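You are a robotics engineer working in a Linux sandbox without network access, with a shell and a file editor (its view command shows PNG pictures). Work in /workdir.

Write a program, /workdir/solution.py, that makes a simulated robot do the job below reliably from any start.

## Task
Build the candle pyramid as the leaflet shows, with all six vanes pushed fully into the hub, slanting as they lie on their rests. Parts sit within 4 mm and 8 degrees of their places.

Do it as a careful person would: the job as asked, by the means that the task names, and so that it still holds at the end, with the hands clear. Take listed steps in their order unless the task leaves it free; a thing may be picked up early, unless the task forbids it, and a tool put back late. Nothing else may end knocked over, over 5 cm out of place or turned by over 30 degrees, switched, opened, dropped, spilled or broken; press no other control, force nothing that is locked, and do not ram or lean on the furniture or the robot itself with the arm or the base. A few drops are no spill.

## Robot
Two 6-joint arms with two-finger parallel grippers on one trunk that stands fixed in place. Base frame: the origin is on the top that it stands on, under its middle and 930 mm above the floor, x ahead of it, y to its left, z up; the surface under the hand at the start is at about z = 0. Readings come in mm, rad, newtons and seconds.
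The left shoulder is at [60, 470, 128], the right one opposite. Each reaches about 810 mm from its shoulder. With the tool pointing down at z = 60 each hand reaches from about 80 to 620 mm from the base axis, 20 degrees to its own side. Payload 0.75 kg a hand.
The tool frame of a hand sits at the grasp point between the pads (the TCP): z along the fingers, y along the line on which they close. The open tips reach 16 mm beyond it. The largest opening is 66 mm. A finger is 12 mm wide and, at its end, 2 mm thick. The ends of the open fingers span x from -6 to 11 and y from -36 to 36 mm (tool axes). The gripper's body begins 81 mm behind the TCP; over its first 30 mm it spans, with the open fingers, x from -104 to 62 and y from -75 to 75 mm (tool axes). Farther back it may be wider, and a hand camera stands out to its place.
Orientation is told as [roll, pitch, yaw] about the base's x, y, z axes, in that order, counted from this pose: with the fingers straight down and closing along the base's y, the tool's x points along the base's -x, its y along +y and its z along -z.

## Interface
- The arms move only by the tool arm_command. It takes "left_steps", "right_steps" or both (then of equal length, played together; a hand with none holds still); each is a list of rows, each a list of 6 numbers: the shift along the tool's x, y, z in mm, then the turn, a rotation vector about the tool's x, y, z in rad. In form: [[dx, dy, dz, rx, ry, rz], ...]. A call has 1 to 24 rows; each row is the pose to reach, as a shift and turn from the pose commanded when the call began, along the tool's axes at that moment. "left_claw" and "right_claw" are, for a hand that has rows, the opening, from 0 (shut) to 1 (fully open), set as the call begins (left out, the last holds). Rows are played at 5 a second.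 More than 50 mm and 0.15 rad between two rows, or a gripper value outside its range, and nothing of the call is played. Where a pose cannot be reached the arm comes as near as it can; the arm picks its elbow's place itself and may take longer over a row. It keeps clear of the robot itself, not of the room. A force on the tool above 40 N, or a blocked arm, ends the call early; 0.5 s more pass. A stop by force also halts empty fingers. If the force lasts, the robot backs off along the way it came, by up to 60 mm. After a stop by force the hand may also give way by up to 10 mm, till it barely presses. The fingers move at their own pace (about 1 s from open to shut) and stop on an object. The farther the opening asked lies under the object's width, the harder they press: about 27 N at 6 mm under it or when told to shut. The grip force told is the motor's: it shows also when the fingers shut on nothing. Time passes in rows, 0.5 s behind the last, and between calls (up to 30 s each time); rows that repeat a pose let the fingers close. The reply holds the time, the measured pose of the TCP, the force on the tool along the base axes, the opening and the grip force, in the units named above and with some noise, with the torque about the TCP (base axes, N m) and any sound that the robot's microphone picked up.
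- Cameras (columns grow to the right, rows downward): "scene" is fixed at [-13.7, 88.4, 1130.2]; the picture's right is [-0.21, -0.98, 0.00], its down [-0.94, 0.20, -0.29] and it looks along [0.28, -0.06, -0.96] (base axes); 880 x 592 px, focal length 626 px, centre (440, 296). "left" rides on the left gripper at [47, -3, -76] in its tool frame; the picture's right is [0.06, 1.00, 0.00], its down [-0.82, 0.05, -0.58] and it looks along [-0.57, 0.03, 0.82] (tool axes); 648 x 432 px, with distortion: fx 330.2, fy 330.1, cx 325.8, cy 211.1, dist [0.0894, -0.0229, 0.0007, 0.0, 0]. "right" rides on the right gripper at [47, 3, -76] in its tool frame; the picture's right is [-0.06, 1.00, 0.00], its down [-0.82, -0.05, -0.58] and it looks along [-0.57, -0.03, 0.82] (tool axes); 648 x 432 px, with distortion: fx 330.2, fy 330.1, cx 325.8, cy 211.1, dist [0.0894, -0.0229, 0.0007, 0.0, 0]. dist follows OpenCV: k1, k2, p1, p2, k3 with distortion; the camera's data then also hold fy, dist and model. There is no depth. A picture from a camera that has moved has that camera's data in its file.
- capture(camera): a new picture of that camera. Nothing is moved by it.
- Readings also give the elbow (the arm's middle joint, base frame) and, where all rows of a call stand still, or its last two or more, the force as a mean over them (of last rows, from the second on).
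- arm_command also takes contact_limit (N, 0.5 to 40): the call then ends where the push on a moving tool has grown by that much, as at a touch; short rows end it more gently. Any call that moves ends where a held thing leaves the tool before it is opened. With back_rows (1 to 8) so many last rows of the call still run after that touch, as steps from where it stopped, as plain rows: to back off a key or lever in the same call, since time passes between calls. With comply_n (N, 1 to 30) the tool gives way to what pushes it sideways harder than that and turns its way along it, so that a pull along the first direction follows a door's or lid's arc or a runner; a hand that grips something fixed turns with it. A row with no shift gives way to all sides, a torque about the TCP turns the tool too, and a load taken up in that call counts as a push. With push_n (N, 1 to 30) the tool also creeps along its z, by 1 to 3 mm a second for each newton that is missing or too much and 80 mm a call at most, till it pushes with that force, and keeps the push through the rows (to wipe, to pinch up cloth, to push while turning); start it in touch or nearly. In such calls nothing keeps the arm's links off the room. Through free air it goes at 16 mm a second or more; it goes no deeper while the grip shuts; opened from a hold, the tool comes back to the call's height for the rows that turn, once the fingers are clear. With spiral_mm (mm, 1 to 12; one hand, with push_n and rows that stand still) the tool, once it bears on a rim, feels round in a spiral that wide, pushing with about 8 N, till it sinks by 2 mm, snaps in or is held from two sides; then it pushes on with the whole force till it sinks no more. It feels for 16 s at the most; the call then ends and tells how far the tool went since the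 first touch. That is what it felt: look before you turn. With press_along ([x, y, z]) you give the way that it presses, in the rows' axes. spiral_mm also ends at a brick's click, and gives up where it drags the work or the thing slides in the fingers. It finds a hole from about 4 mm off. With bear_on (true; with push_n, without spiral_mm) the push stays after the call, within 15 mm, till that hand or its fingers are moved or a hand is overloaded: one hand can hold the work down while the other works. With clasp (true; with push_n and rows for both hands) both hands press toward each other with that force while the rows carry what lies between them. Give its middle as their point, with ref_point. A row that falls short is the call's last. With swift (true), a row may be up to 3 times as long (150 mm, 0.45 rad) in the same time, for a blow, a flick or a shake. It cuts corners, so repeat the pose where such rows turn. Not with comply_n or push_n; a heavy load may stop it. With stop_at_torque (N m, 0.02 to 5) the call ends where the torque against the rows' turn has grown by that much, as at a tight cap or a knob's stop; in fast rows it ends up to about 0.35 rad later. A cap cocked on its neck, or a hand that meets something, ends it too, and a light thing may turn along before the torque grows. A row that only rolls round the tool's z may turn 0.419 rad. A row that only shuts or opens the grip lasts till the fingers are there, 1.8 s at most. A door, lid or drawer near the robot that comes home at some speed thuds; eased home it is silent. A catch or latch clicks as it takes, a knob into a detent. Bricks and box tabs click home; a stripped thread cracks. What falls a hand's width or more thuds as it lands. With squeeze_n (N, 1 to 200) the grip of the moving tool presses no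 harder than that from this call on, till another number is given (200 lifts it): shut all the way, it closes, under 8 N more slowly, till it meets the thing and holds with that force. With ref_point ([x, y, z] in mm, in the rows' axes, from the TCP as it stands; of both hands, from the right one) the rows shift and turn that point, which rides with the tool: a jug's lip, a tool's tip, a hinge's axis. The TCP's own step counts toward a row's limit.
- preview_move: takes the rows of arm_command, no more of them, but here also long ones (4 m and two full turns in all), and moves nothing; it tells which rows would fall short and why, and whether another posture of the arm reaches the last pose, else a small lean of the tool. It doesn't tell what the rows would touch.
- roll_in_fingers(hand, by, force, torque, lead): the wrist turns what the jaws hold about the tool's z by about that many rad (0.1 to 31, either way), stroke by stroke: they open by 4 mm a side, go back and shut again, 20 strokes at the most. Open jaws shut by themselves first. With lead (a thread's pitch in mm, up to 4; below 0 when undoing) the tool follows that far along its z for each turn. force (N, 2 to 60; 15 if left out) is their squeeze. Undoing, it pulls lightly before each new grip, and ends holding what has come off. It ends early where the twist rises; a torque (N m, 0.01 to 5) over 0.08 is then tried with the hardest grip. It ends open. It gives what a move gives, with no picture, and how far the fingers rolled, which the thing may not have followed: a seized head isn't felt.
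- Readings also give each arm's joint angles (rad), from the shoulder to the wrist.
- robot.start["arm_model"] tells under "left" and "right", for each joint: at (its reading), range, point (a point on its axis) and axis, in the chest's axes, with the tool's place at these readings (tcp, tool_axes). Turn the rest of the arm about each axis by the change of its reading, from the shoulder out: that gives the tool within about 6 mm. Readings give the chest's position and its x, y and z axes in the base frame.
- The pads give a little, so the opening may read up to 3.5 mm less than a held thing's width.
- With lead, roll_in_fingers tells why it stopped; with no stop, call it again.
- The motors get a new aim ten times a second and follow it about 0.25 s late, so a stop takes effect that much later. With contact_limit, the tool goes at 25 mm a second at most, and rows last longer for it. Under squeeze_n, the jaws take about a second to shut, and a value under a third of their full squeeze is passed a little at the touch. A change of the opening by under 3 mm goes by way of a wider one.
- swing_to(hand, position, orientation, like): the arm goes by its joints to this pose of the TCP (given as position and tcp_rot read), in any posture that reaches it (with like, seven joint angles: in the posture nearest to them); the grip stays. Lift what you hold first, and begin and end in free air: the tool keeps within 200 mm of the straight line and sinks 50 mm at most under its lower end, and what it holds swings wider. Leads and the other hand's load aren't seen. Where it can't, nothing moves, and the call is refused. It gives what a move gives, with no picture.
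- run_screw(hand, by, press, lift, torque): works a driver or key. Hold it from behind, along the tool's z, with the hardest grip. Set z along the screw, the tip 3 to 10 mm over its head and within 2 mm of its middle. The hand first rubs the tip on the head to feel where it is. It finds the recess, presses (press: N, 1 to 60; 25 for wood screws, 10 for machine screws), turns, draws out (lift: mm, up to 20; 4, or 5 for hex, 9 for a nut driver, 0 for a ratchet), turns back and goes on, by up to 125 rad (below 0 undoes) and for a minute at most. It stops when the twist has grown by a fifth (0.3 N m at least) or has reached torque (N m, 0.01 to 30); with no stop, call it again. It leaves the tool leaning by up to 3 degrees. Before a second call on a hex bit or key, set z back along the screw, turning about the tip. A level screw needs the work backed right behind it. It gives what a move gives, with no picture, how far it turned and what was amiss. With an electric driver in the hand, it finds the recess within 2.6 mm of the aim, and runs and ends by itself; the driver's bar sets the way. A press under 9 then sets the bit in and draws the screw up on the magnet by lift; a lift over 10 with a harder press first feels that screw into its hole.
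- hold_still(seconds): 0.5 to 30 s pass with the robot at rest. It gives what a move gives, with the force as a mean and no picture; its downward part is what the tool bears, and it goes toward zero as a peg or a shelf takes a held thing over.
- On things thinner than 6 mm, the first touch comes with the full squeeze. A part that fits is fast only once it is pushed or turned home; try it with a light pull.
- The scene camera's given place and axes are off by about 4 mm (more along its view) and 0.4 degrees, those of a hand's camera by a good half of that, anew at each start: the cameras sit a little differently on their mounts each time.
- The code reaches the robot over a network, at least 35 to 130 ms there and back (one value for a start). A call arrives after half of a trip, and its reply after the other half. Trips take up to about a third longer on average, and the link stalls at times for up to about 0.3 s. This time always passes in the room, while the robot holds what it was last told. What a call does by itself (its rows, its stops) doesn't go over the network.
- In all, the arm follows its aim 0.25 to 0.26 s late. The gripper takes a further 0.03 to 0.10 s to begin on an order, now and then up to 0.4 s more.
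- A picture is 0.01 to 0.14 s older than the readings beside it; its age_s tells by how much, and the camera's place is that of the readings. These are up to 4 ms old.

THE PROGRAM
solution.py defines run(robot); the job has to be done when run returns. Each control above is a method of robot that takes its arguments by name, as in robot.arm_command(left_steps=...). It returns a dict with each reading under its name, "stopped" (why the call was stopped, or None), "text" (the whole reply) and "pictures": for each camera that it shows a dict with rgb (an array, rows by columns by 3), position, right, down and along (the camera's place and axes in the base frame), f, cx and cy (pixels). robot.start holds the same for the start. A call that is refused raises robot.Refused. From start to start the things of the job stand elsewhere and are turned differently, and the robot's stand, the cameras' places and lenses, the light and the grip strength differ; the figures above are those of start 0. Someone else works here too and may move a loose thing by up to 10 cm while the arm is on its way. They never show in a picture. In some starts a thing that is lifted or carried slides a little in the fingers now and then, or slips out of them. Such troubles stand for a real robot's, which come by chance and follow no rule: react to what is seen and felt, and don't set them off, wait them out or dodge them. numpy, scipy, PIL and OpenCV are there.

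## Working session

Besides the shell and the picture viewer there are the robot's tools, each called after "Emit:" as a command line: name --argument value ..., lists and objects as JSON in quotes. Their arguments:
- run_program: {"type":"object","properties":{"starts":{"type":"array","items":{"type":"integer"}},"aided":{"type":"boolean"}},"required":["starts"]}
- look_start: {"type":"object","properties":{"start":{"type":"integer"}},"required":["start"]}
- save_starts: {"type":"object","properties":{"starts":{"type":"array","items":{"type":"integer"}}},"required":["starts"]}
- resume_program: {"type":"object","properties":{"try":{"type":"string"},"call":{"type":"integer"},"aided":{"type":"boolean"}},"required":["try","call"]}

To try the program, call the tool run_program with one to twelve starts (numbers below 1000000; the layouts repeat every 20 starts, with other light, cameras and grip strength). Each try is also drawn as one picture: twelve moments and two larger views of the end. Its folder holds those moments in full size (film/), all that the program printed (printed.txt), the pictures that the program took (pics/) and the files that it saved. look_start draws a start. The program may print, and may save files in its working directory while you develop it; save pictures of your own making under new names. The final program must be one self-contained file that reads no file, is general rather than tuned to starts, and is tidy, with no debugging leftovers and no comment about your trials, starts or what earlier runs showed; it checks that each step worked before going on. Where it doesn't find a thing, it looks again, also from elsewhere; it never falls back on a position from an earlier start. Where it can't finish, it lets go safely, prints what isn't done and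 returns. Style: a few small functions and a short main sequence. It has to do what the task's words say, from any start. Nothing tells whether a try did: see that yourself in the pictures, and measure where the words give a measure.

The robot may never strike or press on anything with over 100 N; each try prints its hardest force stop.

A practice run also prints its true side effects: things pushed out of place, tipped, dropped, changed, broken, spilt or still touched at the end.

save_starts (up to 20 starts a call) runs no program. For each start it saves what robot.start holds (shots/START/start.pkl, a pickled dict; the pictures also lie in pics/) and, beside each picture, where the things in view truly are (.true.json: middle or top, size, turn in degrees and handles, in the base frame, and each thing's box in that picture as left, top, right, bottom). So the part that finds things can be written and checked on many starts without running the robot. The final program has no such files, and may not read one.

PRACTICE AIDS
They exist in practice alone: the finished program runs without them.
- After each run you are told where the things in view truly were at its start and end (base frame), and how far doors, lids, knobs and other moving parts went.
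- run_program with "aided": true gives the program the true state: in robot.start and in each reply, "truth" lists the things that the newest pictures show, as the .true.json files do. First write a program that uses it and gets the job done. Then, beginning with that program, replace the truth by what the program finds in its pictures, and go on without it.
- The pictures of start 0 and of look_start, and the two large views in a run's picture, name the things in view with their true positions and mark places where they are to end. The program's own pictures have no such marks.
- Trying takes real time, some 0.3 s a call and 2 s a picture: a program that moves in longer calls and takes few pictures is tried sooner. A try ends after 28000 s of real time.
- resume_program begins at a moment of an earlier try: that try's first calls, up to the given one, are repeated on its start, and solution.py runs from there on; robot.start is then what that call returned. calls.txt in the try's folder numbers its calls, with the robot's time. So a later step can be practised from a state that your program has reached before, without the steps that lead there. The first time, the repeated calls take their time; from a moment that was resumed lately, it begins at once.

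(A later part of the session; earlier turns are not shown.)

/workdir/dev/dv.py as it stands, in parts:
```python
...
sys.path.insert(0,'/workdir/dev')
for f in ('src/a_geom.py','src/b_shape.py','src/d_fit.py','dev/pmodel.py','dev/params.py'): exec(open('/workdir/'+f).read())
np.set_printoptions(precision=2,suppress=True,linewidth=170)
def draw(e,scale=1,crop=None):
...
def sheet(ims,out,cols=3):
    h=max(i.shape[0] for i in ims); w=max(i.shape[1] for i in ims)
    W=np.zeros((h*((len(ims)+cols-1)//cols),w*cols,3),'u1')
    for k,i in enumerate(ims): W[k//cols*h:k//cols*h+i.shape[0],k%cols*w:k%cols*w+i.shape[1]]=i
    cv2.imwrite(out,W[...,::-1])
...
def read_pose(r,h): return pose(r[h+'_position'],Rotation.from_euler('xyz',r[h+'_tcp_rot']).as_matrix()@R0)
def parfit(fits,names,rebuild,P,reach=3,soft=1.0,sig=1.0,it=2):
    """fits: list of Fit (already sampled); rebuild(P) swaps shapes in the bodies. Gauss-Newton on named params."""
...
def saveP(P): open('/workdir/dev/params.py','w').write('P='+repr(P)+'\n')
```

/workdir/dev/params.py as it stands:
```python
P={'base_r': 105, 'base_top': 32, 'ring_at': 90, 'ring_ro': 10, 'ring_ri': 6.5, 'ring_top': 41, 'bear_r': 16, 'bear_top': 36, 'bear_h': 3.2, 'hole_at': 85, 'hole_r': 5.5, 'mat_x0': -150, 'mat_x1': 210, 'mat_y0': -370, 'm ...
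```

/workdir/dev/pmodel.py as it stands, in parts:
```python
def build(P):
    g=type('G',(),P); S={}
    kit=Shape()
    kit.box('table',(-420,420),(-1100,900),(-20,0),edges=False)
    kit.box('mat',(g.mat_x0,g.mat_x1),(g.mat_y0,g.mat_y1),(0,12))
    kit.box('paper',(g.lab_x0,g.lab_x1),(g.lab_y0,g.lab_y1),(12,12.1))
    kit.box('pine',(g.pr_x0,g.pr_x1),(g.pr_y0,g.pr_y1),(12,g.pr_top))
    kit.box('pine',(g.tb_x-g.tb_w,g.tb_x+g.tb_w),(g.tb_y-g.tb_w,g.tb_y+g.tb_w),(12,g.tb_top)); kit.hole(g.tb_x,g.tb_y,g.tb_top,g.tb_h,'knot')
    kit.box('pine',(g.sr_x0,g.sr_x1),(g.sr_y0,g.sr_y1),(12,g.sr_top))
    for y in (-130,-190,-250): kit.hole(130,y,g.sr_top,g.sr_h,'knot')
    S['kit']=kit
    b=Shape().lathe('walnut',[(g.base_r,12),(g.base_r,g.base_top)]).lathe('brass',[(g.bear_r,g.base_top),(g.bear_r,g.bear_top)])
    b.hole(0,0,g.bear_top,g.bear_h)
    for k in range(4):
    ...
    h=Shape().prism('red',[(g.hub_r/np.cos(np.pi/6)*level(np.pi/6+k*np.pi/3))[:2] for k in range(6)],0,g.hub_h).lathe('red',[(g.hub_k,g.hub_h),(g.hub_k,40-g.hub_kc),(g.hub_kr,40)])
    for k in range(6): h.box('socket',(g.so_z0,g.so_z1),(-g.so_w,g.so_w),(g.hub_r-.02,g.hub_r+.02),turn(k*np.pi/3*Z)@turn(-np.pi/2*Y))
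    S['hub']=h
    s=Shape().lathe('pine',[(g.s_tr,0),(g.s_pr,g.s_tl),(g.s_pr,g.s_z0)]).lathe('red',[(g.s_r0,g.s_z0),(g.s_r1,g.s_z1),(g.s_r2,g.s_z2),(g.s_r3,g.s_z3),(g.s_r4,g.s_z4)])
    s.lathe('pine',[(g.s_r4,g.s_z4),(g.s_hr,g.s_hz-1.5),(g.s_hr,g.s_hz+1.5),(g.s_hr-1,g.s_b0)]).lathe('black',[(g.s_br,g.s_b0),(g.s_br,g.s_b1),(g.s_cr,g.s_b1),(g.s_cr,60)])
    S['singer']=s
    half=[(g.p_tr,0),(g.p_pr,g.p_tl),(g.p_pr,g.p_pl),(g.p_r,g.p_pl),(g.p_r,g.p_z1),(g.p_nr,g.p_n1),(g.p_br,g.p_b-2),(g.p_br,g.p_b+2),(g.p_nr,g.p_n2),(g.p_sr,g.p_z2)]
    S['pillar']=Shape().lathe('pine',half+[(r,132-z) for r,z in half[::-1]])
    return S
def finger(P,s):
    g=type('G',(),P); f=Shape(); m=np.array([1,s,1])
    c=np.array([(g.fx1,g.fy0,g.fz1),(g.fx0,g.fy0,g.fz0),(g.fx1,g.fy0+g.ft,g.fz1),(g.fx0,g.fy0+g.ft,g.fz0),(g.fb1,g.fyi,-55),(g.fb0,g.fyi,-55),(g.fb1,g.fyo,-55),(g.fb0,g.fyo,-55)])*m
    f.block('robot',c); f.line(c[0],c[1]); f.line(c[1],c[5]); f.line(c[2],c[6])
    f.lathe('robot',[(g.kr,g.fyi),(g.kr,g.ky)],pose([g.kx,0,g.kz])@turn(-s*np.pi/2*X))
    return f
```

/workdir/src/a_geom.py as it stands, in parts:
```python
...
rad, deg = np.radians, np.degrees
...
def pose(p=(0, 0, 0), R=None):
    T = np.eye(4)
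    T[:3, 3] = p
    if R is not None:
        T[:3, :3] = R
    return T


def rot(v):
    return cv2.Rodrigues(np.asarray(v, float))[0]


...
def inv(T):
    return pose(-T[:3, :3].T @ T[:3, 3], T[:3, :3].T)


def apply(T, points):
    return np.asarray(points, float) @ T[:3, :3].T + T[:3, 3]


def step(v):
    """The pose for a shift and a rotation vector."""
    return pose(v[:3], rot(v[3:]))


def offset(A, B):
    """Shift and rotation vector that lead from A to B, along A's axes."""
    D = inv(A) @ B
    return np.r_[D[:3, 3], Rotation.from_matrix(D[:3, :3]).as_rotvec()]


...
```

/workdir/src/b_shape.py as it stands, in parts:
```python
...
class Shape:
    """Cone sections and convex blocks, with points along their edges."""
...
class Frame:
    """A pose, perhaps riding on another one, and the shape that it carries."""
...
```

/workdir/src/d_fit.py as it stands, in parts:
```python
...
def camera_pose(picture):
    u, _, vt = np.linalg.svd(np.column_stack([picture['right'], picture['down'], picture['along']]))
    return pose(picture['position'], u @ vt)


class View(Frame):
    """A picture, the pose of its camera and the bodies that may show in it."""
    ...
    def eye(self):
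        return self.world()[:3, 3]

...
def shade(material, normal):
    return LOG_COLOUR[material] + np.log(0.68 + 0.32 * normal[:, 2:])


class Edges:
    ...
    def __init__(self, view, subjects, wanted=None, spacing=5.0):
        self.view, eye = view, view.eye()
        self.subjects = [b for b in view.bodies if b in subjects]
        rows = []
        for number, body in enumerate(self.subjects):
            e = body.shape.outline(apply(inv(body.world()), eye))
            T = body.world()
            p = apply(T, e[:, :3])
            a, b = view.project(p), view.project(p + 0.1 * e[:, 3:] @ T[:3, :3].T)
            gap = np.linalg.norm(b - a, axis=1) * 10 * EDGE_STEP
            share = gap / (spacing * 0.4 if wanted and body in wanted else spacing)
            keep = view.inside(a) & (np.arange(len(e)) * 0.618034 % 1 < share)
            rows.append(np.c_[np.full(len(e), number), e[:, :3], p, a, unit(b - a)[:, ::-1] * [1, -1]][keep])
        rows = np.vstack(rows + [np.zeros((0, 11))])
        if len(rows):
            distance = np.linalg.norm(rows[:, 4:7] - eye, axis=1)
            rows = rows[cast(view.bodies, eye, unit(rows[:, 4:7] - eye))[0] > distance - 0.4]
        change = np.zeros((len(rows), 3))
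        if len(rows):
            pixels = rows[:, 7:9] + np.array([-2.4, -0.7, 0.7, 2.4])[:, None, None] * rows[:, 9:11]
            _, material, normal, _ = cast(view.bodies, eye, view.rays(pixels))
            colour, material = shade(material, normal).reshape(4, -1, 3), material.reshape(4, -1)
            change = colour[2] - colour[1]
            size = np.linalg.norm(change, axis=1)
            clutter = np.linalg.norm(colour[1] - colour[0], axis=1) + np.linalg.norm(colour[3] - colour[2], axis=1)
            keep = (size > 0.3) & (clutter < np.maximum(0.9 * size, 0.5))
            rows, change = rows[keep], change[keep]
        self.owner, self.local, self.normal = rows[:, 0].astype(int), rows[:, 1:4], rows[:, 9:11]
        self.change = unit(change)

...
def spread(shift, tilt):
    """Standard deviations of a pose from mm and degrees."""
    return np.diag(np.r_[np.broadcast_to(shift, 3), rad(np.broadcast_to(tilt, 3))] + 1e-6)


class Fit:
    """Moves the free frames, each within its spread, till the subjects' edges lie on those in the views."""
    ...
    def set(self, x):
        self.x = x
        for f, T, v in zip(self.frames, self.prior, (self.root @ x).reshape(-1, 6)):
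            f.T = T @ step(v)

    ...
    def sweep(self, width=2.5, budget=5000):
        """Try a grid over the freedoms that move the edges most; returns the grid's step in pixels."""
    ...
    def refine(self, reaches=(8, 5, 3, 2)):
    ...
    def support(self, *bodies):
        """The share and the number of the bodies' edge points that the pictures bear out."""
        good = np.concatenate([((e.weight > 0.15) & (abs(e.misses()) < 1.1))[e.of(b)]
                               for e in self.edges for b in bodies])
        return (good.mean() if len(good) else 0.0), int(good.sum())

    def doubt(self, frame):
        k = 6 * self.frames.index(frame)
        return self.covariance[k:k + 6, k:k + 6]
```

View /tmp/a.png

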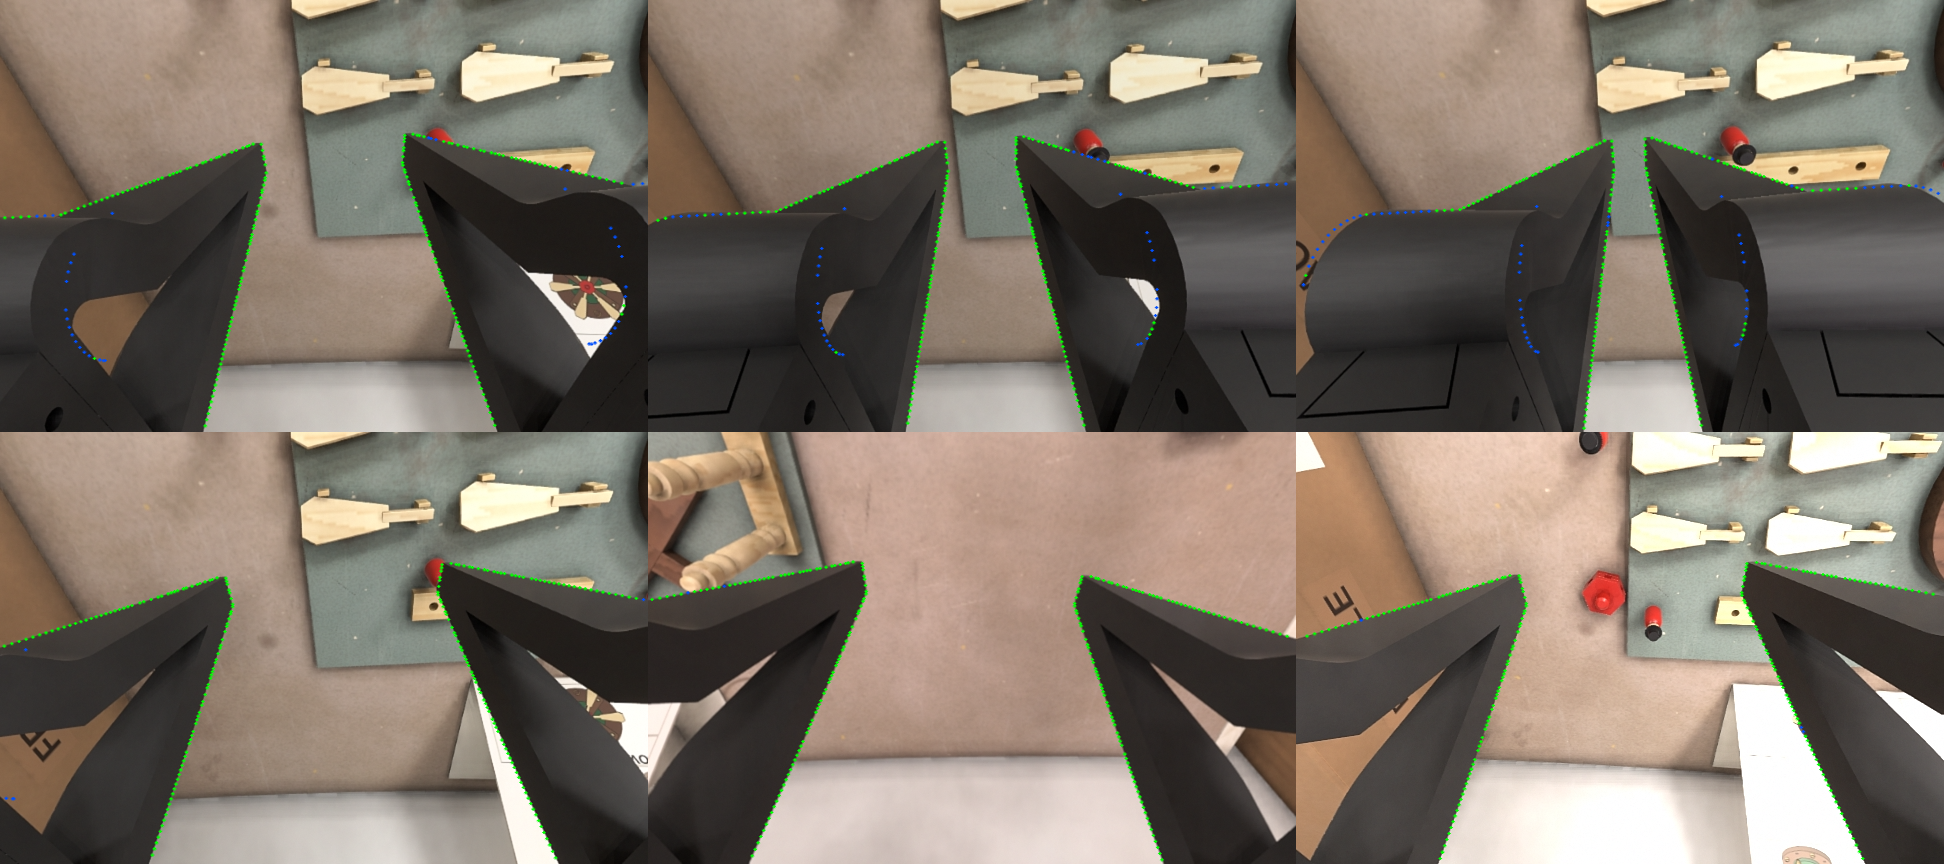

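```bash
cd /workdir; sed -i "s/@turn(-s\*np.pi\/2\*X))/@turn(-s*np.pi\/2*X),edges=False)/" dev/pmodel.py; cat > dev/t3.py <<'EOF'
exec(open('/workdir/dev/dv.py').read())
L=pickle.load(open('runs/004_start17/log.pkl','rb'))
S=build(P); B=np.array([310,40,0.]); W=pose(B)
body={}
def add(k,n,T): body[k]=Frame(W@T,S[n]); body[k].kind=n
add('kit','kit',pose()); add('base','base',pose()); add('cross','cross',pose([112,215,12],rot(np.pi/4*Z)))
add('tt','tt',pose([-70,205,15.5],rot(np.pi*Z)))
for i in range(4): add(f'p{i}','pillar',pose([-90+60*i,345,15]))
for i in range(3):
    for j in range(2): add(f'v{i}{j}','vane',pose([-100+70*i,-130-132*j,30],rot(-np.pi/2*Z)))
add('hub','hub',pose([133-310,-205-40,0],rot(rad(-20)*Z)))
for i,p in enumerate([(442,-8,12),(260,-384,0),(402,-212,12)]): add(f's{i}','singer',pose(np.array(p)-B))
FG={s:finger(P,s) for s in (1,-1)}
def mount_of(h,ids):
    e=L[ids[0]]; m=Frame(inv(read_pose(e['r'],h))@camera_pose(e['pic'])); views=[];sub=[]
    for i in ids:
        e=L[i]; b=[Frame(pose([0,s*e['r'][h+'_gripper_width']/2,0]),FG[s]) for s in (1,-1)]; sub+=b; views.append(View(e['pic'],np.eye(4),m,b))
    F=Fit(views,sub,{m:spread([1.5,1.5,2.5],.2)}); F.sweep(); F.refine(); print(h,F.support(*sub),offset(F.prior[0],m.T),np.sqrt(np.diag(F.doubt(m)))); return m.T
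MT={'right':mount_of('right',[22,23,24,26,5,8]),'left':mount_of('left',[27,28,29,37])}
fits=[]
try: saved=pickle.load(open('/tmp/hands.pkl','rb'))
except: saved={}
for i,e in enumerate(L[:42]):
    h=e['h']; hand=Frame(read_pose(e['r'],h))
    fb=[Frame(pose([0,s*e['r'][h+'_gripper_width']/2,0]),FG[s],hand) for s in (1,-1)]
    v=View(e['pic'],MT[h],hand,list(body.values())+fb)
    F=Fit([v],list(body.values()),{hand:spread(6,3)}); t=time.time()
    if i in saved: F.set(saved[i])
    else:
        p=F.sweep(); p2=F.sweep(.6); F.refine()
    F.refine((3,))
    o=offset(F.prior[0],hand.T)
    if __name__=='__main__': print(i,e['tag'],h,'%.2f %d'%F.support(*F.subjects),o[:3],deg(o[3:]),'%.1fs'%(time.time()-t))
    fits.append(F)
def rebuild(P):
    S=build(P)
    for b in body.values(): b.shape=S[b.kind]
if __name__=='__main__': sheet([draw(fits[i].edges[0]) for i in (0,4,10,12,20,27,34,37,41)],'/tmp/a.png')
EOF
time python3 dev/t3.py
```

```text
right (np.float64(0.9695121951219512), 1113) [-2.17  1.74 -3.21 -0.   -0.01  0.  ] [0.07 0.06 0.06 0.   0.   0.  ]
left (np.float64(0.966321243523316), 746) [-2.31 -1.01  1.06  0.    0.    0.  ] [0.09 0.07 0.05 0.   0.   0.  ]
0 base right 0.62 507 [ 4.18 -5.59 -1.22] [-0.56  1.66  0.49] 0.3s
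1 base right 0.62 558 [ 0.27 -7.35 -1.23] [0.46 1.67 0.41] 0.3s
2 base right 0.68 585 [ 6.23 -2.98 -1.06] [-1.78  1.04  0.49] 0.3s
3 base right 0.65 421 [-3.09 -6.76 -2.67] [1.16 1.29 0.25] 0.3s
4 base right 0.66 677 [ 3.82 -6.71 -0.34] [-0.46  1.74  0.77] 0.4s
5 base right 0.49 350 [ 6.99  0.81 -0.43] [-1.94  0.03  0.51] 0.3s
6 base right 0.61 667 [ 3.88 -7.7   0.57] [-0.23  1.71  0.96] 0.4s
7 base right 0.70 836 [ 4.28 -6.42 -0.82] [-0.77  1.63  0.52] 0.4s
8 base right 0.71 720 [-3.32 -8.02 -0.52] [1.35 1.07 0.4 ] 0.3s
9 base right 0.71 818 [ 5.54 -2.39 -0.88] [-1.91  0.76  0.47] 0.4s
10 vane right 0.60 371 [ 5.37 -2.35 -0.86] [-1.63  1.17  0.74] 0.3s
11 vane right 0.65 434 [-1.98 -4.94 -1.75] [0.99 1.58 0.68] 0.3s
12 vane right 0.65 559 [ 1.74 -6.28 -0.41] [-0.17  1.9   0.87] 0.3s
13 vane right 0.62 332 [ 5.25  1.58 -0.47] [-2.14 -0.22  0.57] 0.3s
14 vane right 0.61 555 [-4.26 -1.23 -2.34] [2.03 0.42 0.82] 0.3s
15 vane right 0.67 479 [3.05 5.79 0.5 ] [-1.35 -1.6   0.81] 0.3s
16 vane right 0.55 325 [-4.32  2.61 -1.83] [ 1.55 -0.85  0.69] 0.3s
17 vane right 0.61 443 [-6.51 -8.55  3.18] [1.89 0.19 1.13] 0.4s
18 rack right 0.70 487 [ 3.2  -3.37 -0.07] [-1.38  1.33  0.63] 0.4s
19 singer right 0.71 561 [ 2.83 -2.35  0.43] [-1.53  0.93  0.81] 0.3s
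20 hub right 0.54 390 [ 3.98 -0.38 -1.72] [-1.39  0.83  1.  ] 0.3s
21 hub right 0.61 325 [ 3.35 -6.67 -2.72] [-0.72  1.67  0.24] 0.3s
22 fing right 0.61 173 [-7.57 -3.19  0.46] [-0.01  3.53  0.32] 0.2s
23 fing right 0.60 199 [-3.18 -4.09  2.58] [-0.29  2.19  0.29] 0.2s
24 fing right 0.66 225 [-2.06 -3.66  2.23] [-0.15  2.07  0.33] 0.2s
25 fing right 0.67 236 [-1.96 -3.47  1.45] [-0.01  2.09  0.32] 0.2s
26 fing right 0.61 175 [-9.36 -1.99 -1.75] [0.52 4.08 0.25] 0.2s
27 base left 0.71 735 [-0.   -4.88 -1.02] [ 2.34 -1.33  4.64] 0.3s
28 base left 0.61 593 [ 3.33 -5.65  0.02] [2.53 0.01 4.53] 0.3s
29 base left 0.66 607 [-2.08 -2.78 -0.73] [ 1.02 -2.41  4.75] 0.3s
30 base left 0.74 694 [ 0.08 -6.3  -1.05] [ 1.73 -1.52  3.96] 0.3s
31 base left 0.65 555 [ 0.19 -3.62  0.03] [ 2.4  -1.43  5.51] 0.3s
32 base left 0.55 502 [ 4.84 -3.26 -0.47] [2.23 1.22 4.68] 0.3s
33 base left 0.60 524 [-2.26 -0.93  0.83] [-0.19 -2.69  4.85] 0.3s
34 cross left 0.54 437 [-1.08 -1.94  2.5 ] [ 1.38 -2.6   5.  ] 0.3s
35 cross left 0.55 448 [ 2.09 -3.04 -0.25] [2.71 0.16 4.86] 0.3s
36 cross left 0.55 568 [-2.36 -3.14  1.38] [-1.5  -2.    4.18] 0.3s
37 tt left 0.53 704 [-3.49 -1.93  0.31] [-0.48 -2.4   4.69] 0.4s
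38 tt left 0.61 665 [ 3.91 -6.86 -0.31] [ 2.64 -0.07  4.71] 0.3s
39 tt left 0.57 520 [-3.28  0.67  0.59] [-1.86 -1.6   4.64] 0.3s
40 pillar left 0.62 921 [-0.65  1.15 -0.44] [-1.76 -1.68  4.43] 0.4s
41 pillar left 0.51 450 [ 0.72  4.26 -3.21] [-2.2  -1.24  3.81] 0.3s
real	0m14.033s
user	0m26.542s
sys	0m0.482s
```

View /tmp/a.png

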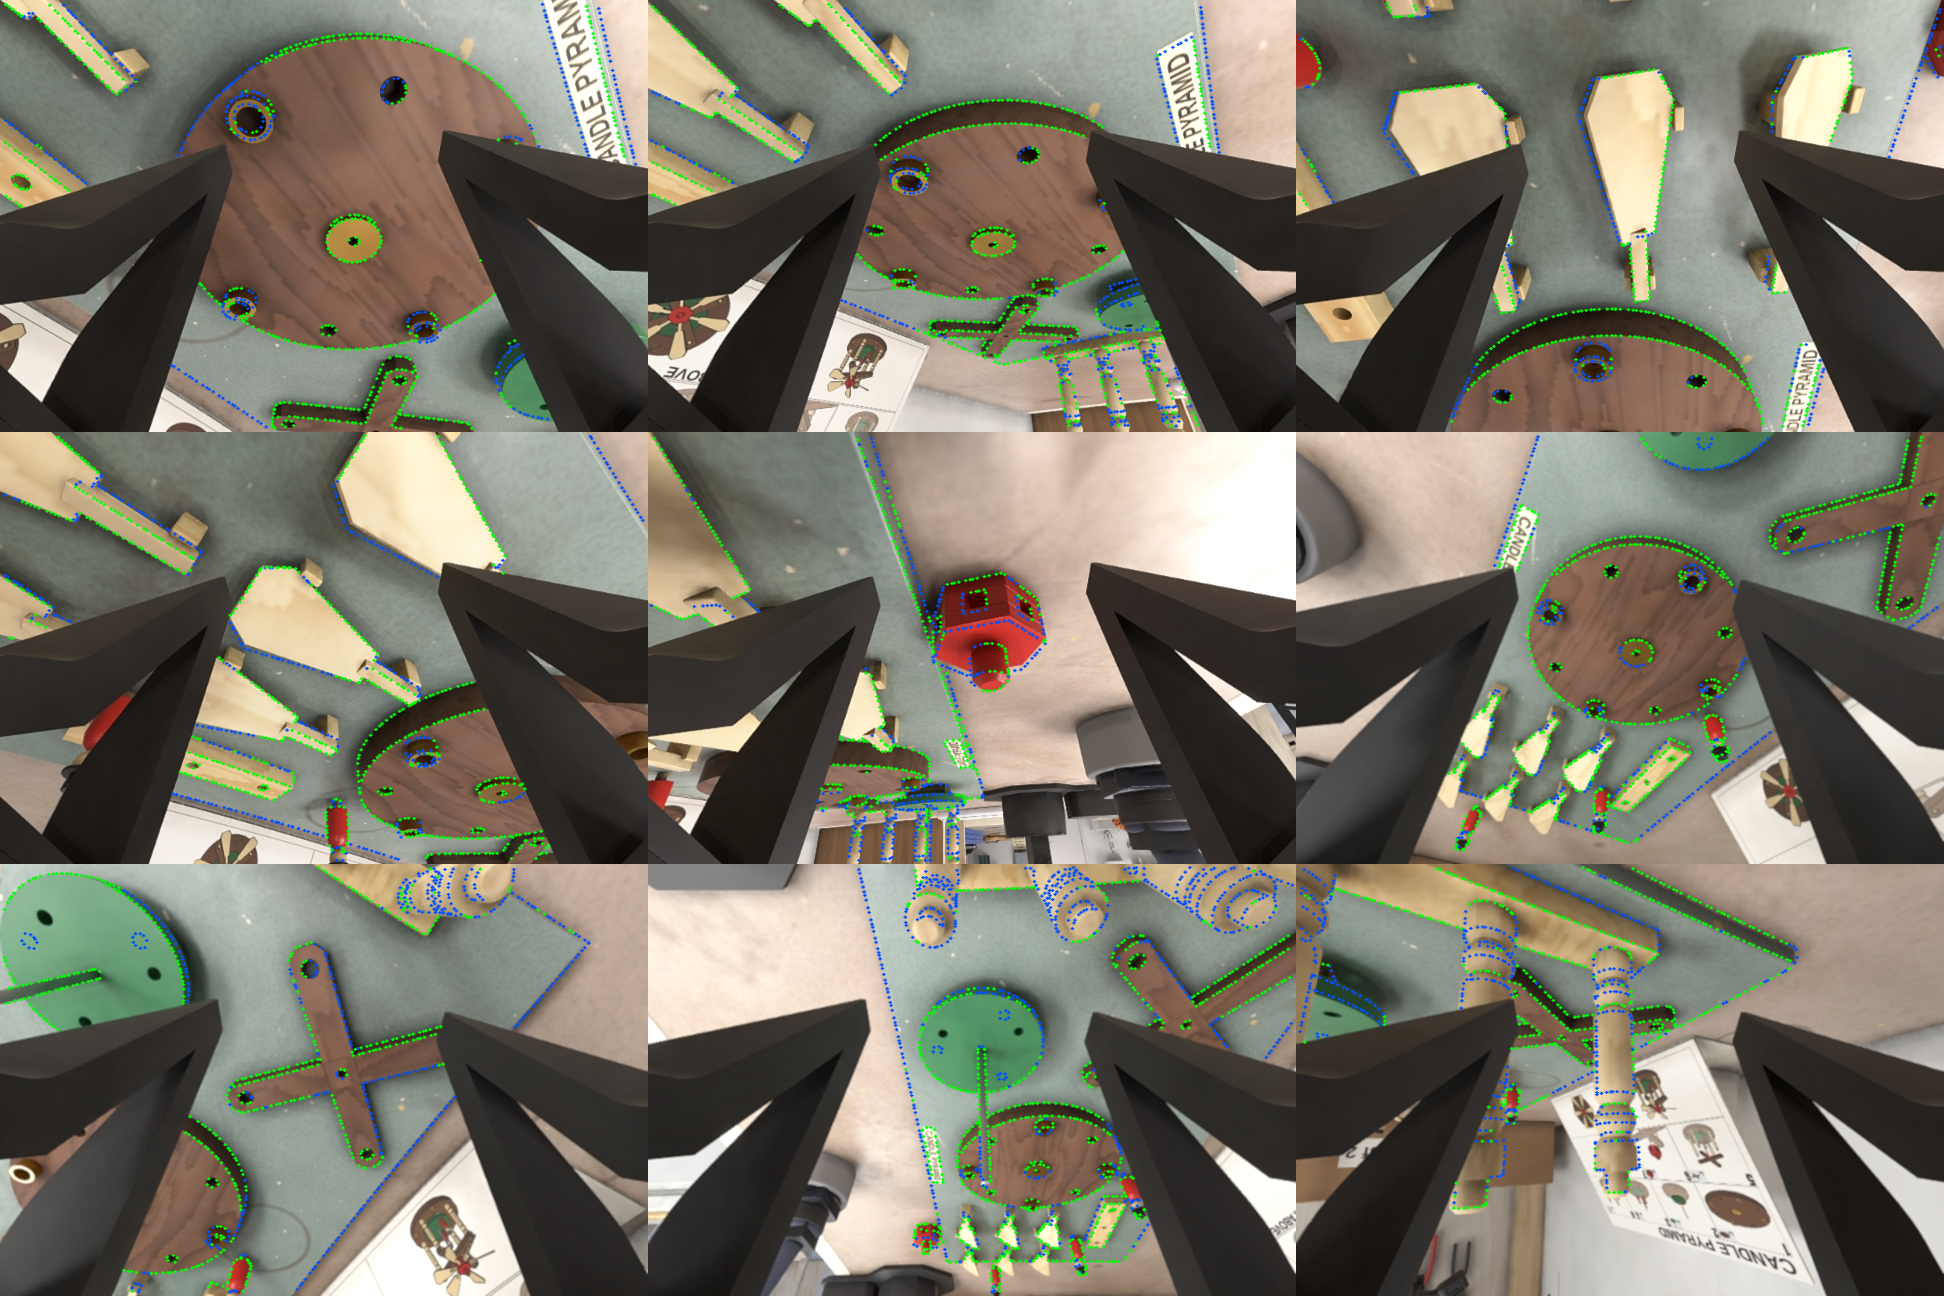

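```bash
cd /workdir; python3 - <<'EOF'
s=open('src/d_fit.py').read()
s=s.replace("keep = (size > 0.3) & (clutter","keep = (size > np.where(material[1] == material[2], 0.55, 0.3)) & (clutter")
s=s.replace("np.log(0.68 + 0.32 * normal[:, 2:])","np.log(0.68 + 0.32 * np.maximum(normal[:, 2:], -0.1))")
open('src/d_fit.py','w').write(s)
s=open('dev/t3.py').read()
s=s.replace("rot(np.pi*Z)","rot(-np.pi/2*Z)")
open('dev/t3.py','w').write(s)
s=open('dev/pmodel.py').read()
s=s.replace("    return S\n","""    for n,k in (('vane','vo'),('hub','ho'),('cross','co'),('tt','to')): S[n]=moved(S[n],step(np.array([P.get(k+a,0)*f for a,f in zip('xyzabc',[1,1,1,.02,.02,.02])])))
    for i in range(3): S[f'singer{i}']=moved(S['singer'],pose([P.get(f's{i}x',0),P.get(f's{i}y',0),0]))
    return S
def moved(s,T):
    o=Shape(); R=T[:3,:3]
    o.cones=np.c_[apply(T,s.cones[:,:3]),s.cones[:,3:6]@R.T,s.cones[:,6:]]; o.planes=s.planes@inv(T); o.balls=np.c_[apply(T,s.balls[:,:3]),s.balls[:,3:]]; o.edges=np.c_[apply(T,s.edges[:,:3]),s.edges[:,3:]@R.T]
    return o
""",1)
open('dev/pmodel.py','w').write(s)
s=open('dev/t3.py').read()
s=s.replace("add(f's{i}','singer',","add(f's{i}',f'singer{i}',")
open('dev/t3.py','w').write(s)
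EOF
cat > dev/t4.py <<'EOF'
__name__='x'
exec(open('/workdir/dev/t3.py').read())
for k in 'vox voy voz vob voc hox hoy hoc cox coy coc toc s0x s0y s1x s1y s2x s2y'.split(): P.setdefault(k,0)
fixed='tb_x tb_y tb_w tb_top tb_h base_r cr_x cr_y v_x v_y v_z s_pl'.split()
names=[k for k in P if k not in fixed and not k.startswith(('f','k'))]
for reach,soft in ((6,3),(4,2),(3,1),(2,.7)):
    parfit(fits,names,rebuild,P,reach,soft,.7,2)
saveP(P)
for F in fits: F.refine((2,))
print([round(float(F.support(*F.subjects)[0]),2) for F in fits])
pickle.dump({i:F.x for i,F in enumerate(fits)},open('/tmp/hands.pkl','wb'))
sheet([draw(fits[i].edges[0],3,c) for i,c in ((20,(250,120,410,280)),(21,(270,120,430,280)),(19,(260,150,420,310)),(41,(240,60,400,220)),(41,(240,200,400,360)),(16,(250,80,410,240)),(14,(310,80,470,240)),(14,(488,20,648,180)),(37,(250,180,410,340)),(11,(350,0,510,160)),(17,(320,140,480,300)),(14,(0,10,160,170)))],'/tmp/a.png',4)
EOF
export OMP_NUM_THREADS=1 OPENBLAS_NUM_THREADS=1; time python3 dev/t4.py | tail -2
```

```text
base_top=31.75(0.04) ring_at=88.15(0.03) ring_ro=9.98(0.02) ring_ri=6.75(0.03) ring_top=40.84(0.05) bear_r=15.98(0.04) bear_top=35.86(0.08) bear_h=2.98(0.12) hole_at=85.12(0.05) hole_r=5.94(0.04) mat_x0=-150.01(0.05) mat_x1=213.74(0.11) mat_y0=-373.45(0.22) mat_y1=375.45(0.10) pr_x0=-110.24(0.19) pr_x1=110.00(0.17) pr_y0=330.06(0.06) pr_y1=360.07(0.08) pr_top=25.61(0.08) sr_x0=114.95(0.06) sr_x1=145.20(0.07) sr_y0=-270.52(0.18) sr_y1=-110.06(0.09) sr_top=23.85(0.06) sr_h=4.37(0.06) lab_x0=-146.29(0.05) lab_x1=-132.05(0.04) lab_y0=-65.29(0.13) lab_y1=65.23(0.14) cr_l=99.92(0.70) cr_w=12.92(0.03) cr_c=6.13(0.11) cr_h=6.21(0.05) cr_m=3.47(0.14) cr_at=84.96(0.08) tt_r=55.76(0.04) tt_z0=8.66(0.25) tt_z1=23.27(0.07) tt_s=2.82(0.04) tt_at=37.91(0.09) tt_h=4.08(0.07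) tt_tip=3.75(0.58) tt_tr=0.28(0.31) v_sw=3.95(0.01) v_sh=3.56(0.05) v_sl=41.76(0.10) v_b0=36.16(0.05) v_w0=8.98(0.02) v_b1=98.12(0.10) v_w1=19.85(0.03) v_w2=12.96(0.08) v_t=1.06(0.04) v_a=29.27(0.15) hub_r=21.79(0.04) hub_h=21.91(0.08) hub_k=7.69(0.08) hub_kc=2.77(0.21) hub_kr=5.10(0.13) so_w=4.23(0.13) so_z0=7.42(0.24) so_z1=15.28(0.17) s_pr=3.55(0.54) s_tr=0.03(0.61) s_tl=4.79(0.54) s_r0=8.86(0.52) s_z0=8.48(0.36) s_r1=9.31(0.08) s_z1=8.86(0.16) s_r2=9.59(0.09) s_z2=28.43(0.47) s_r3=8.79(0.12) s_z3=34.15(0.39) s_r4=3.99(0.30) s_z4=41.00(0.20) s_hr=6.57(0.10) s_hz=44.23(0.18) s_br=9.46(0.05) s_b0=51.58(0.11) s_b1=51.57(0.11) s_cr=5.60(0.07) p_pr=5.96(0.06) p_pl=11.01(0.09) p_tr=4.25(0.19) p_tl=1.95(0.22) p_r=10.01(0.04) p_z1=20.98(0.29) p_n1=26.20(0.39) p_nr=6.91(0.20) p_b=33.48(0.22) p_br=10.13(0.06) p_n2=40.91(0.40) p_z2=44.87(0.24) p_sr=9.97(0.05) vox=0.25(0.04) voy=-0.19(0.03) voz=0.07(0.07) vob=0.29(0.04) voc=-0.54(0.02) hox=-0.20(0.07) hoy=-0.41(0.08) hoc=-0.35(0.17) cox=0.07(0.05) coy=0.18(0.05) coc=-0.01(0.02) toc=-0.04(0.13) s0x=-0.03(0.07) s0y=-0.06(0.06) s1x=-0.11(0.27) s1y=-0.45(0.50) s2x=-0.10(0.09) s2y=-0.34(0.07)
[0.83, 0.83, 0.86, 0.81, 0.78, 0.74, 0.75, 0.82, 0.84, 0.82, 0.81, 0.87, 0.81, 0.78, 0.84, 0.84, 0.7, 0.78, 0.81, 0.8, 0.72, 0.72, 0.77, 0.76, 0.77, 0.78, 0.78, 0.8, 0.72, 0.81, 0.79, 0.82, 0.71, 0.8, 0.71, 0.77, 0.77, 0.68, 0.71, 0.81, 0.77, 0.77]
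real	1m43.330s
user	1m42.731s
sys	0m0.564s
```

View /tmp/a.png

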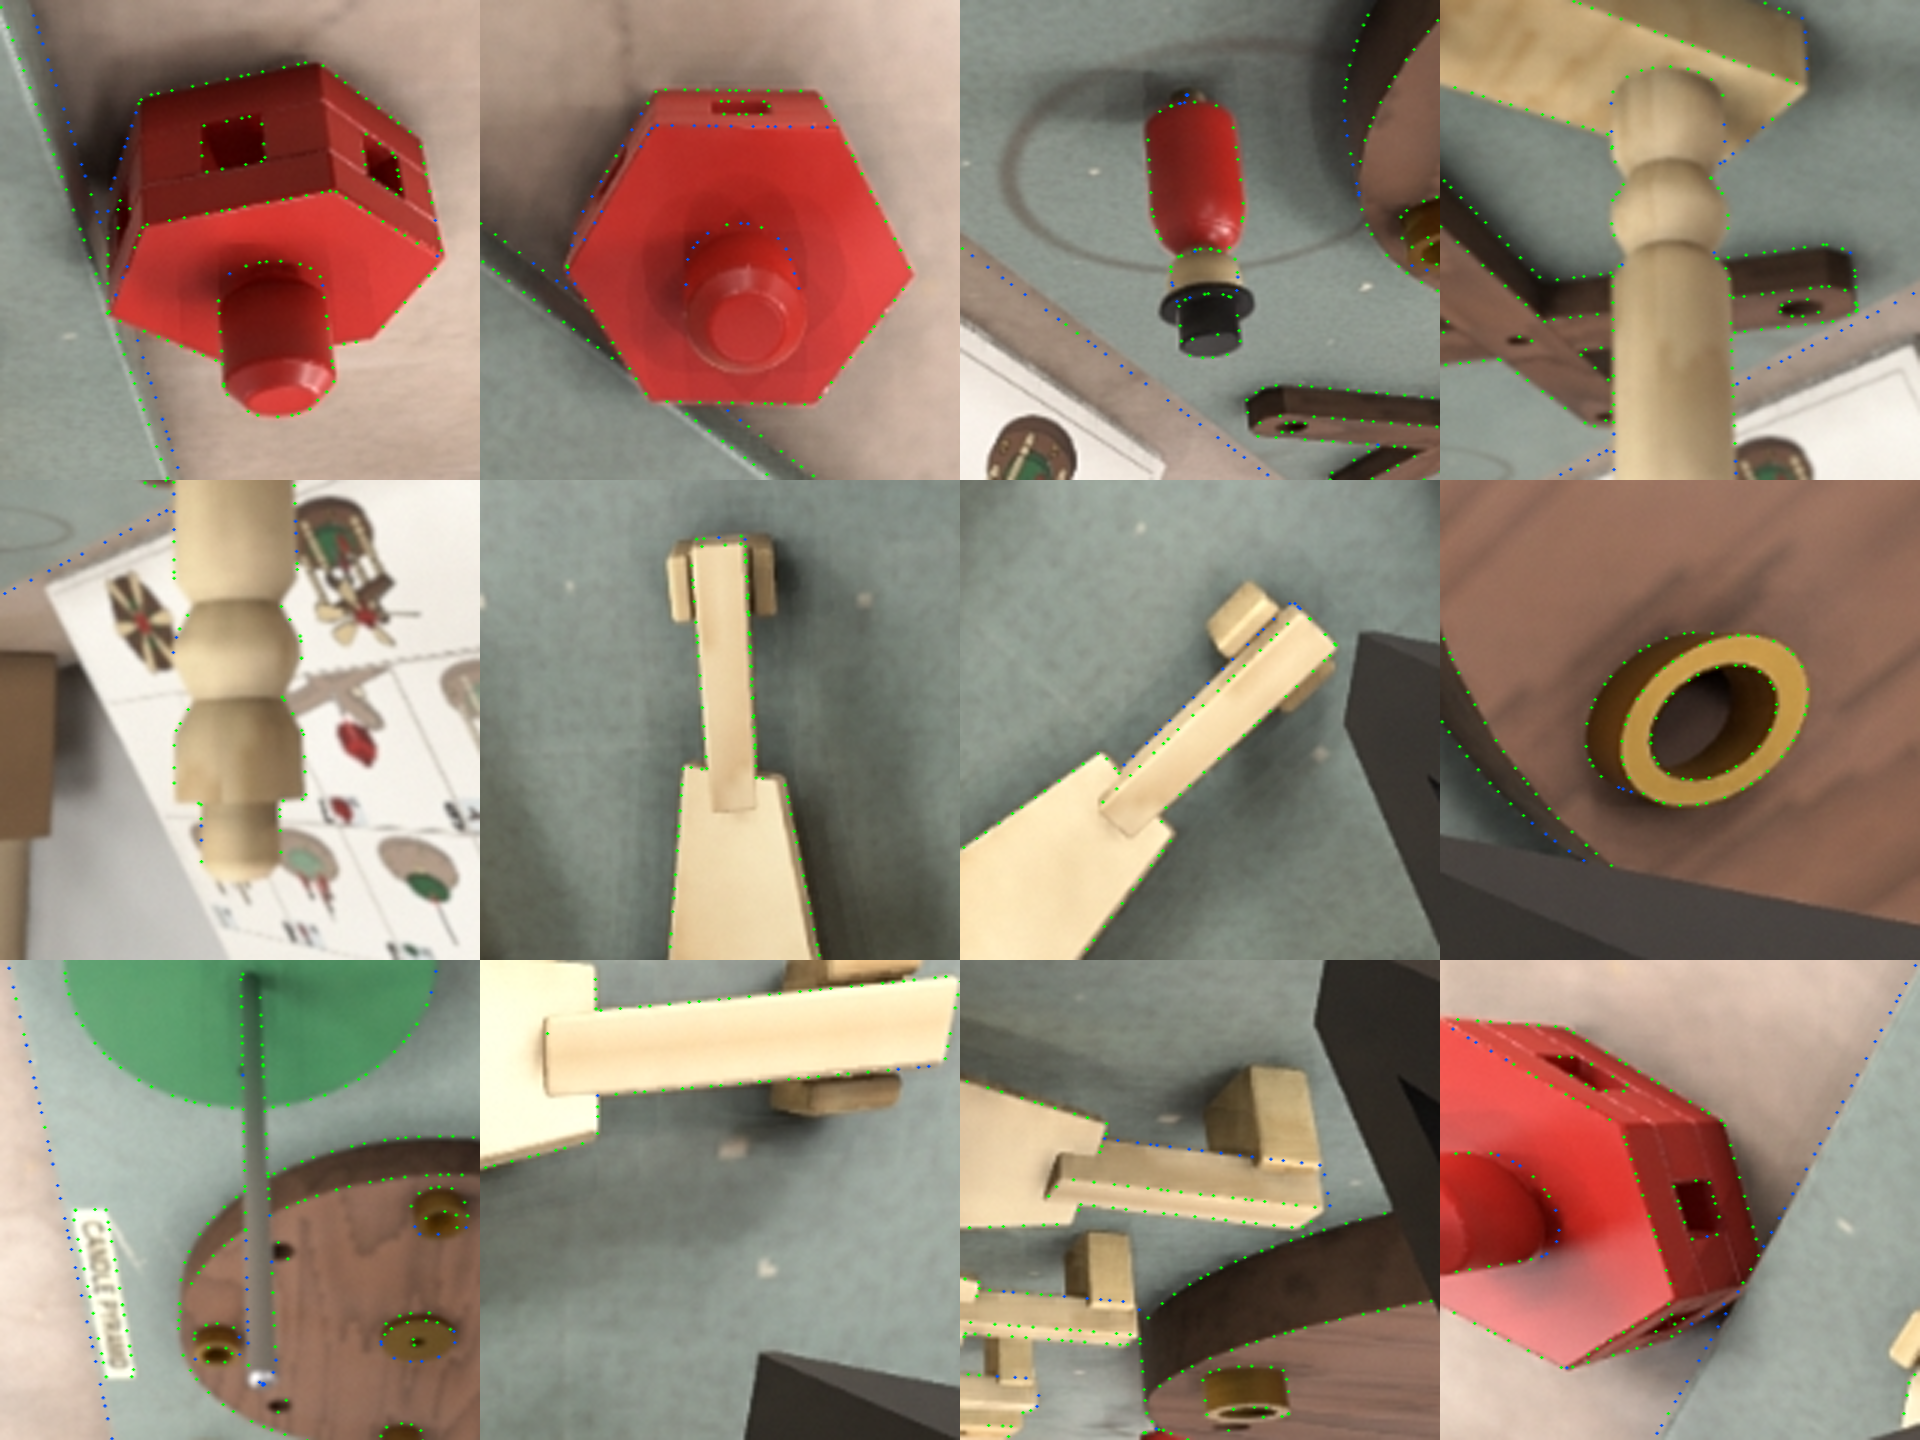

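```bash
cd /workdir; python3 - <<'EOF'
s=open('dev/pmodel.py').read()
s=s.replace("    kit.box('mat',(g.mat_x0,g.mat_x1),(g.mat_y0,g.mat_y1),(0,12))\n","""    kit.box('mat',(g.mat_x0,g.mat_x1),(g.mat_y0,g.mat_y1),(0,g.mat_z))
    for i in range(3):
        for j in range(2):
            T=pose([-100+70*i,-130-132*j,0],rot(-np.pi/2*Z))
            kit.box('pine',(g.r_s0,g.r_s1),(-g.r_w,g.r_w),(12,26),T)
            for a,b in ((-g.r_w,-g.r_i),(g.r_i,g.r_w)): kit.box('pine',(g.r_s0,g.r_s1),(a,b),(26,g.r_top),T)
            kit.box('pine',(g.q_s0,g.q_s1),(g.q_y0,g.q_y1),(12,g.q_top),T)
            kit.box('pine',(g.q_s0,g.q_s1),(g.u_y0,g.u_y1),(12,g.u_top),T)
""")
s=s.replace("(g.mat_y0,g.mat_y1),(0,g.mat_z))","(g.mat_y0,g.mat_y1),(0,g.mat_z)); kit.box('mat',(g.mat_x0+1.5,g.mat_x1-1.5),(g.mat_y0+1.5,g.mat_y1-1.5),(0,12),edges=False)")
open('dev/pmodel.py','w').write(s)
exec(open('dev/params.py').read())
P.update(mat_z=11,r_s0=1,r_s1=11,r_w=8,r_i=4.6,r_top=30,q_s0=83,q_s1=93,q_y0=-22,q_y1=-18,q_top=23,u_y0=4,u_y1=12,u_top=30,s_b0=51,s_b1=52,s_z0=9,s_r0=8.5,s_z1=10,s_pr=4,s_tr=2.5,s_tl=1.5,tt_z0=15,tt_tr=1.5,tt_tip=2)
open('dev/params.py','w').write('P='+repr(P)+'\n')
s=open('dev/t4.py').read()
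s=s.replace("v_z s_pl'","v_z s_pl s_pr s_tr s_tl s_z0 s_b0 tt_z0'")
s=s[:s.index('sheet(')]+"sheet([draw(fits[i].edges[0],2,c) for i,c in ((16,(200,80,440,320)),(17,(220,100,460,340)),(11,(230,140,470,380)),(15,(230,140,470,380)),(10,(230,40,470,280)),(21,(0,20,240,260)))],'/tmp/a.png',3)\n"
open('dev/t4.py','w').write(s)
EOF
export OMP_NUM_THREADS=1 OPENBLAS_NUM_THREADS=1; time python3 dev/t4.py | tail -2
```

```text
base_top=31.67(0.03) ring_at=88.14(0.03) ring_ro=9.98(0.02) ring_ri=6.75(0.03) ring_top=40.76(0.04) bear_r=15.98(0.04) bear_top=35.78(0.08) bear_h=2.98(0.12) hole_at=85.10(0.05) hole_r=5.94(0.04) mat_x0=-149.79(0.05) mat_x1=214.55(0.11) mat_y0=-378.99(0.14) mat_y1=374.29(0.09) pr_x0=-110.25(0.18) pr_x1=110.03(0.15) pr_y0=330.10(0.06) pr_y1=360.12(0.08) pr_top=25.61(0.08) sr_x0=114.96(0.06) sr_x1=145.18(0.07) sr_y0=-270.34(0.16) sr_y1=-109.99(0.09) sr_top=23.73(0.06) sr_h=4.38(0.05) lab_x0=-146.24(0.05) lab_x1=-132.00(0.04) lab_y0=-65.34(0.12) lab_y1=65.16(0.14) cr_l=99.93(0.09) cr_w=12.92(0.03) cr_c=6.14(0.14) cr_h=6.21(0.05) cr_m=3.46(0.14) cr_at=84.98(0.08) tt_r=55.81(0.04) tt_z1=23.23(0.07) tt_s=2.81(0.04) tt_at=37.93(0.09) tt_h=4.08(0.07) tt_tip=2.56(0.69) tt_tr=0.19(0.45) v_sw=3.94(0.02) v_sh=3.60(0.05) v_sl=41.77(0.10) v_b0=36.14(0.05) v_w0=8.96(0.03) v_b1=98.10(0.10) v_w1=19.86(0.03) v_w2=12.96(0.07) v_t=1.10(0.04) v_a=29.41(0.15) hub_r=21.88(0.04) hub_h=21.70(0.08) hub_k=7.68(0.09) hub_kc=2.75(0.21) hub_kr=4.95(0.14) so_w=4.29(0.13) so_z0=7.37(0.24) so_z1=15.07(0.18) s_r0=9.52(0.07) s_r1=9.37(0.09) s_z1=8.72(0.17) s_r2=9.61(0.08) s_z2=27.22(0.44) s_r3=9.06(0.13) s_z3=33.08(0.38) s_r4=4.49(0.49) s_z4=41.38(0.28) s_hr=6.50(0.11) s_hz=43.88(0.20) s_br=9.42(0.70) s_b1=51.30(0.10) s_cr=5.58(0.07) p_pr=5.99(0.06) p_pl=10.97(0.09) p_tr=4.34(0.17) p_tl=1.94(0.23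) p_r=9.99(0.04) p_z1=20.97(0.28) p_n1=26.13(0.40) p_nr=6.89(0.21) p_b=33.35(0.21) p_br=10.15(0.07) p_n2=41.12(0.43) p_z2=44.72(0.25) p_sr=9.95(0.05) vox=0.19(0.04) voy=-0.08(0.03) voz=-0.16(0.07) vob=0.31(0.04) voc=-0.52(0.02) hox=-0.10(0.07) hoy=-0.31(0.08) hoc=-0.40(0.17) cox=0.12(0.05) coy=0.20(0.05) coc=-0.01(0.02) toc=-0.03(0.12) s0x=0.12(0.06) s0y=-0.02(0.06) s1x=0.20(0.26) s1y=-0.16(0.51) s2x=0.07(0.08) s2y=-0.26(0.07) mat_z=10.83(0.06) r_s0=2.45(0.06) r_s1=11.85(0.07) r_w=8.01(0.03) r_i=5.07(0.08) r_top=28.11(0.08) q_s0=85.48(0.08) q_s1=95.00(0.09) q_y0=-22.98(0.06) q_y1=-19.24(0.07) q_top=23.26(0.08) u_y0=3.52(0.70) u_y1=11.86(0.18) u_top=33.09(0.70)
[0.85, 0.89, 0.86, 0.92, 0.79, 0.79, 0.77, 0.82, 0.89, 0.8, 0.83, 0.83, 0.84, 0.83, 0.82, 0.83, 0.76, 0.78, 0.83, 0.8, 0.71, 0.72, 0.85, 0.85, 0.83, 0.82, 0.85, 0.81, 0.79, 0.81, 0.83, 0.82, 0.78, 0.82, 0.71, 0.78, 0.78, 0.69, 0.77, 0.8, 0.83, 0.79]
real	2m0.366s
user	1m59.972s
sys	0m0.318s
```

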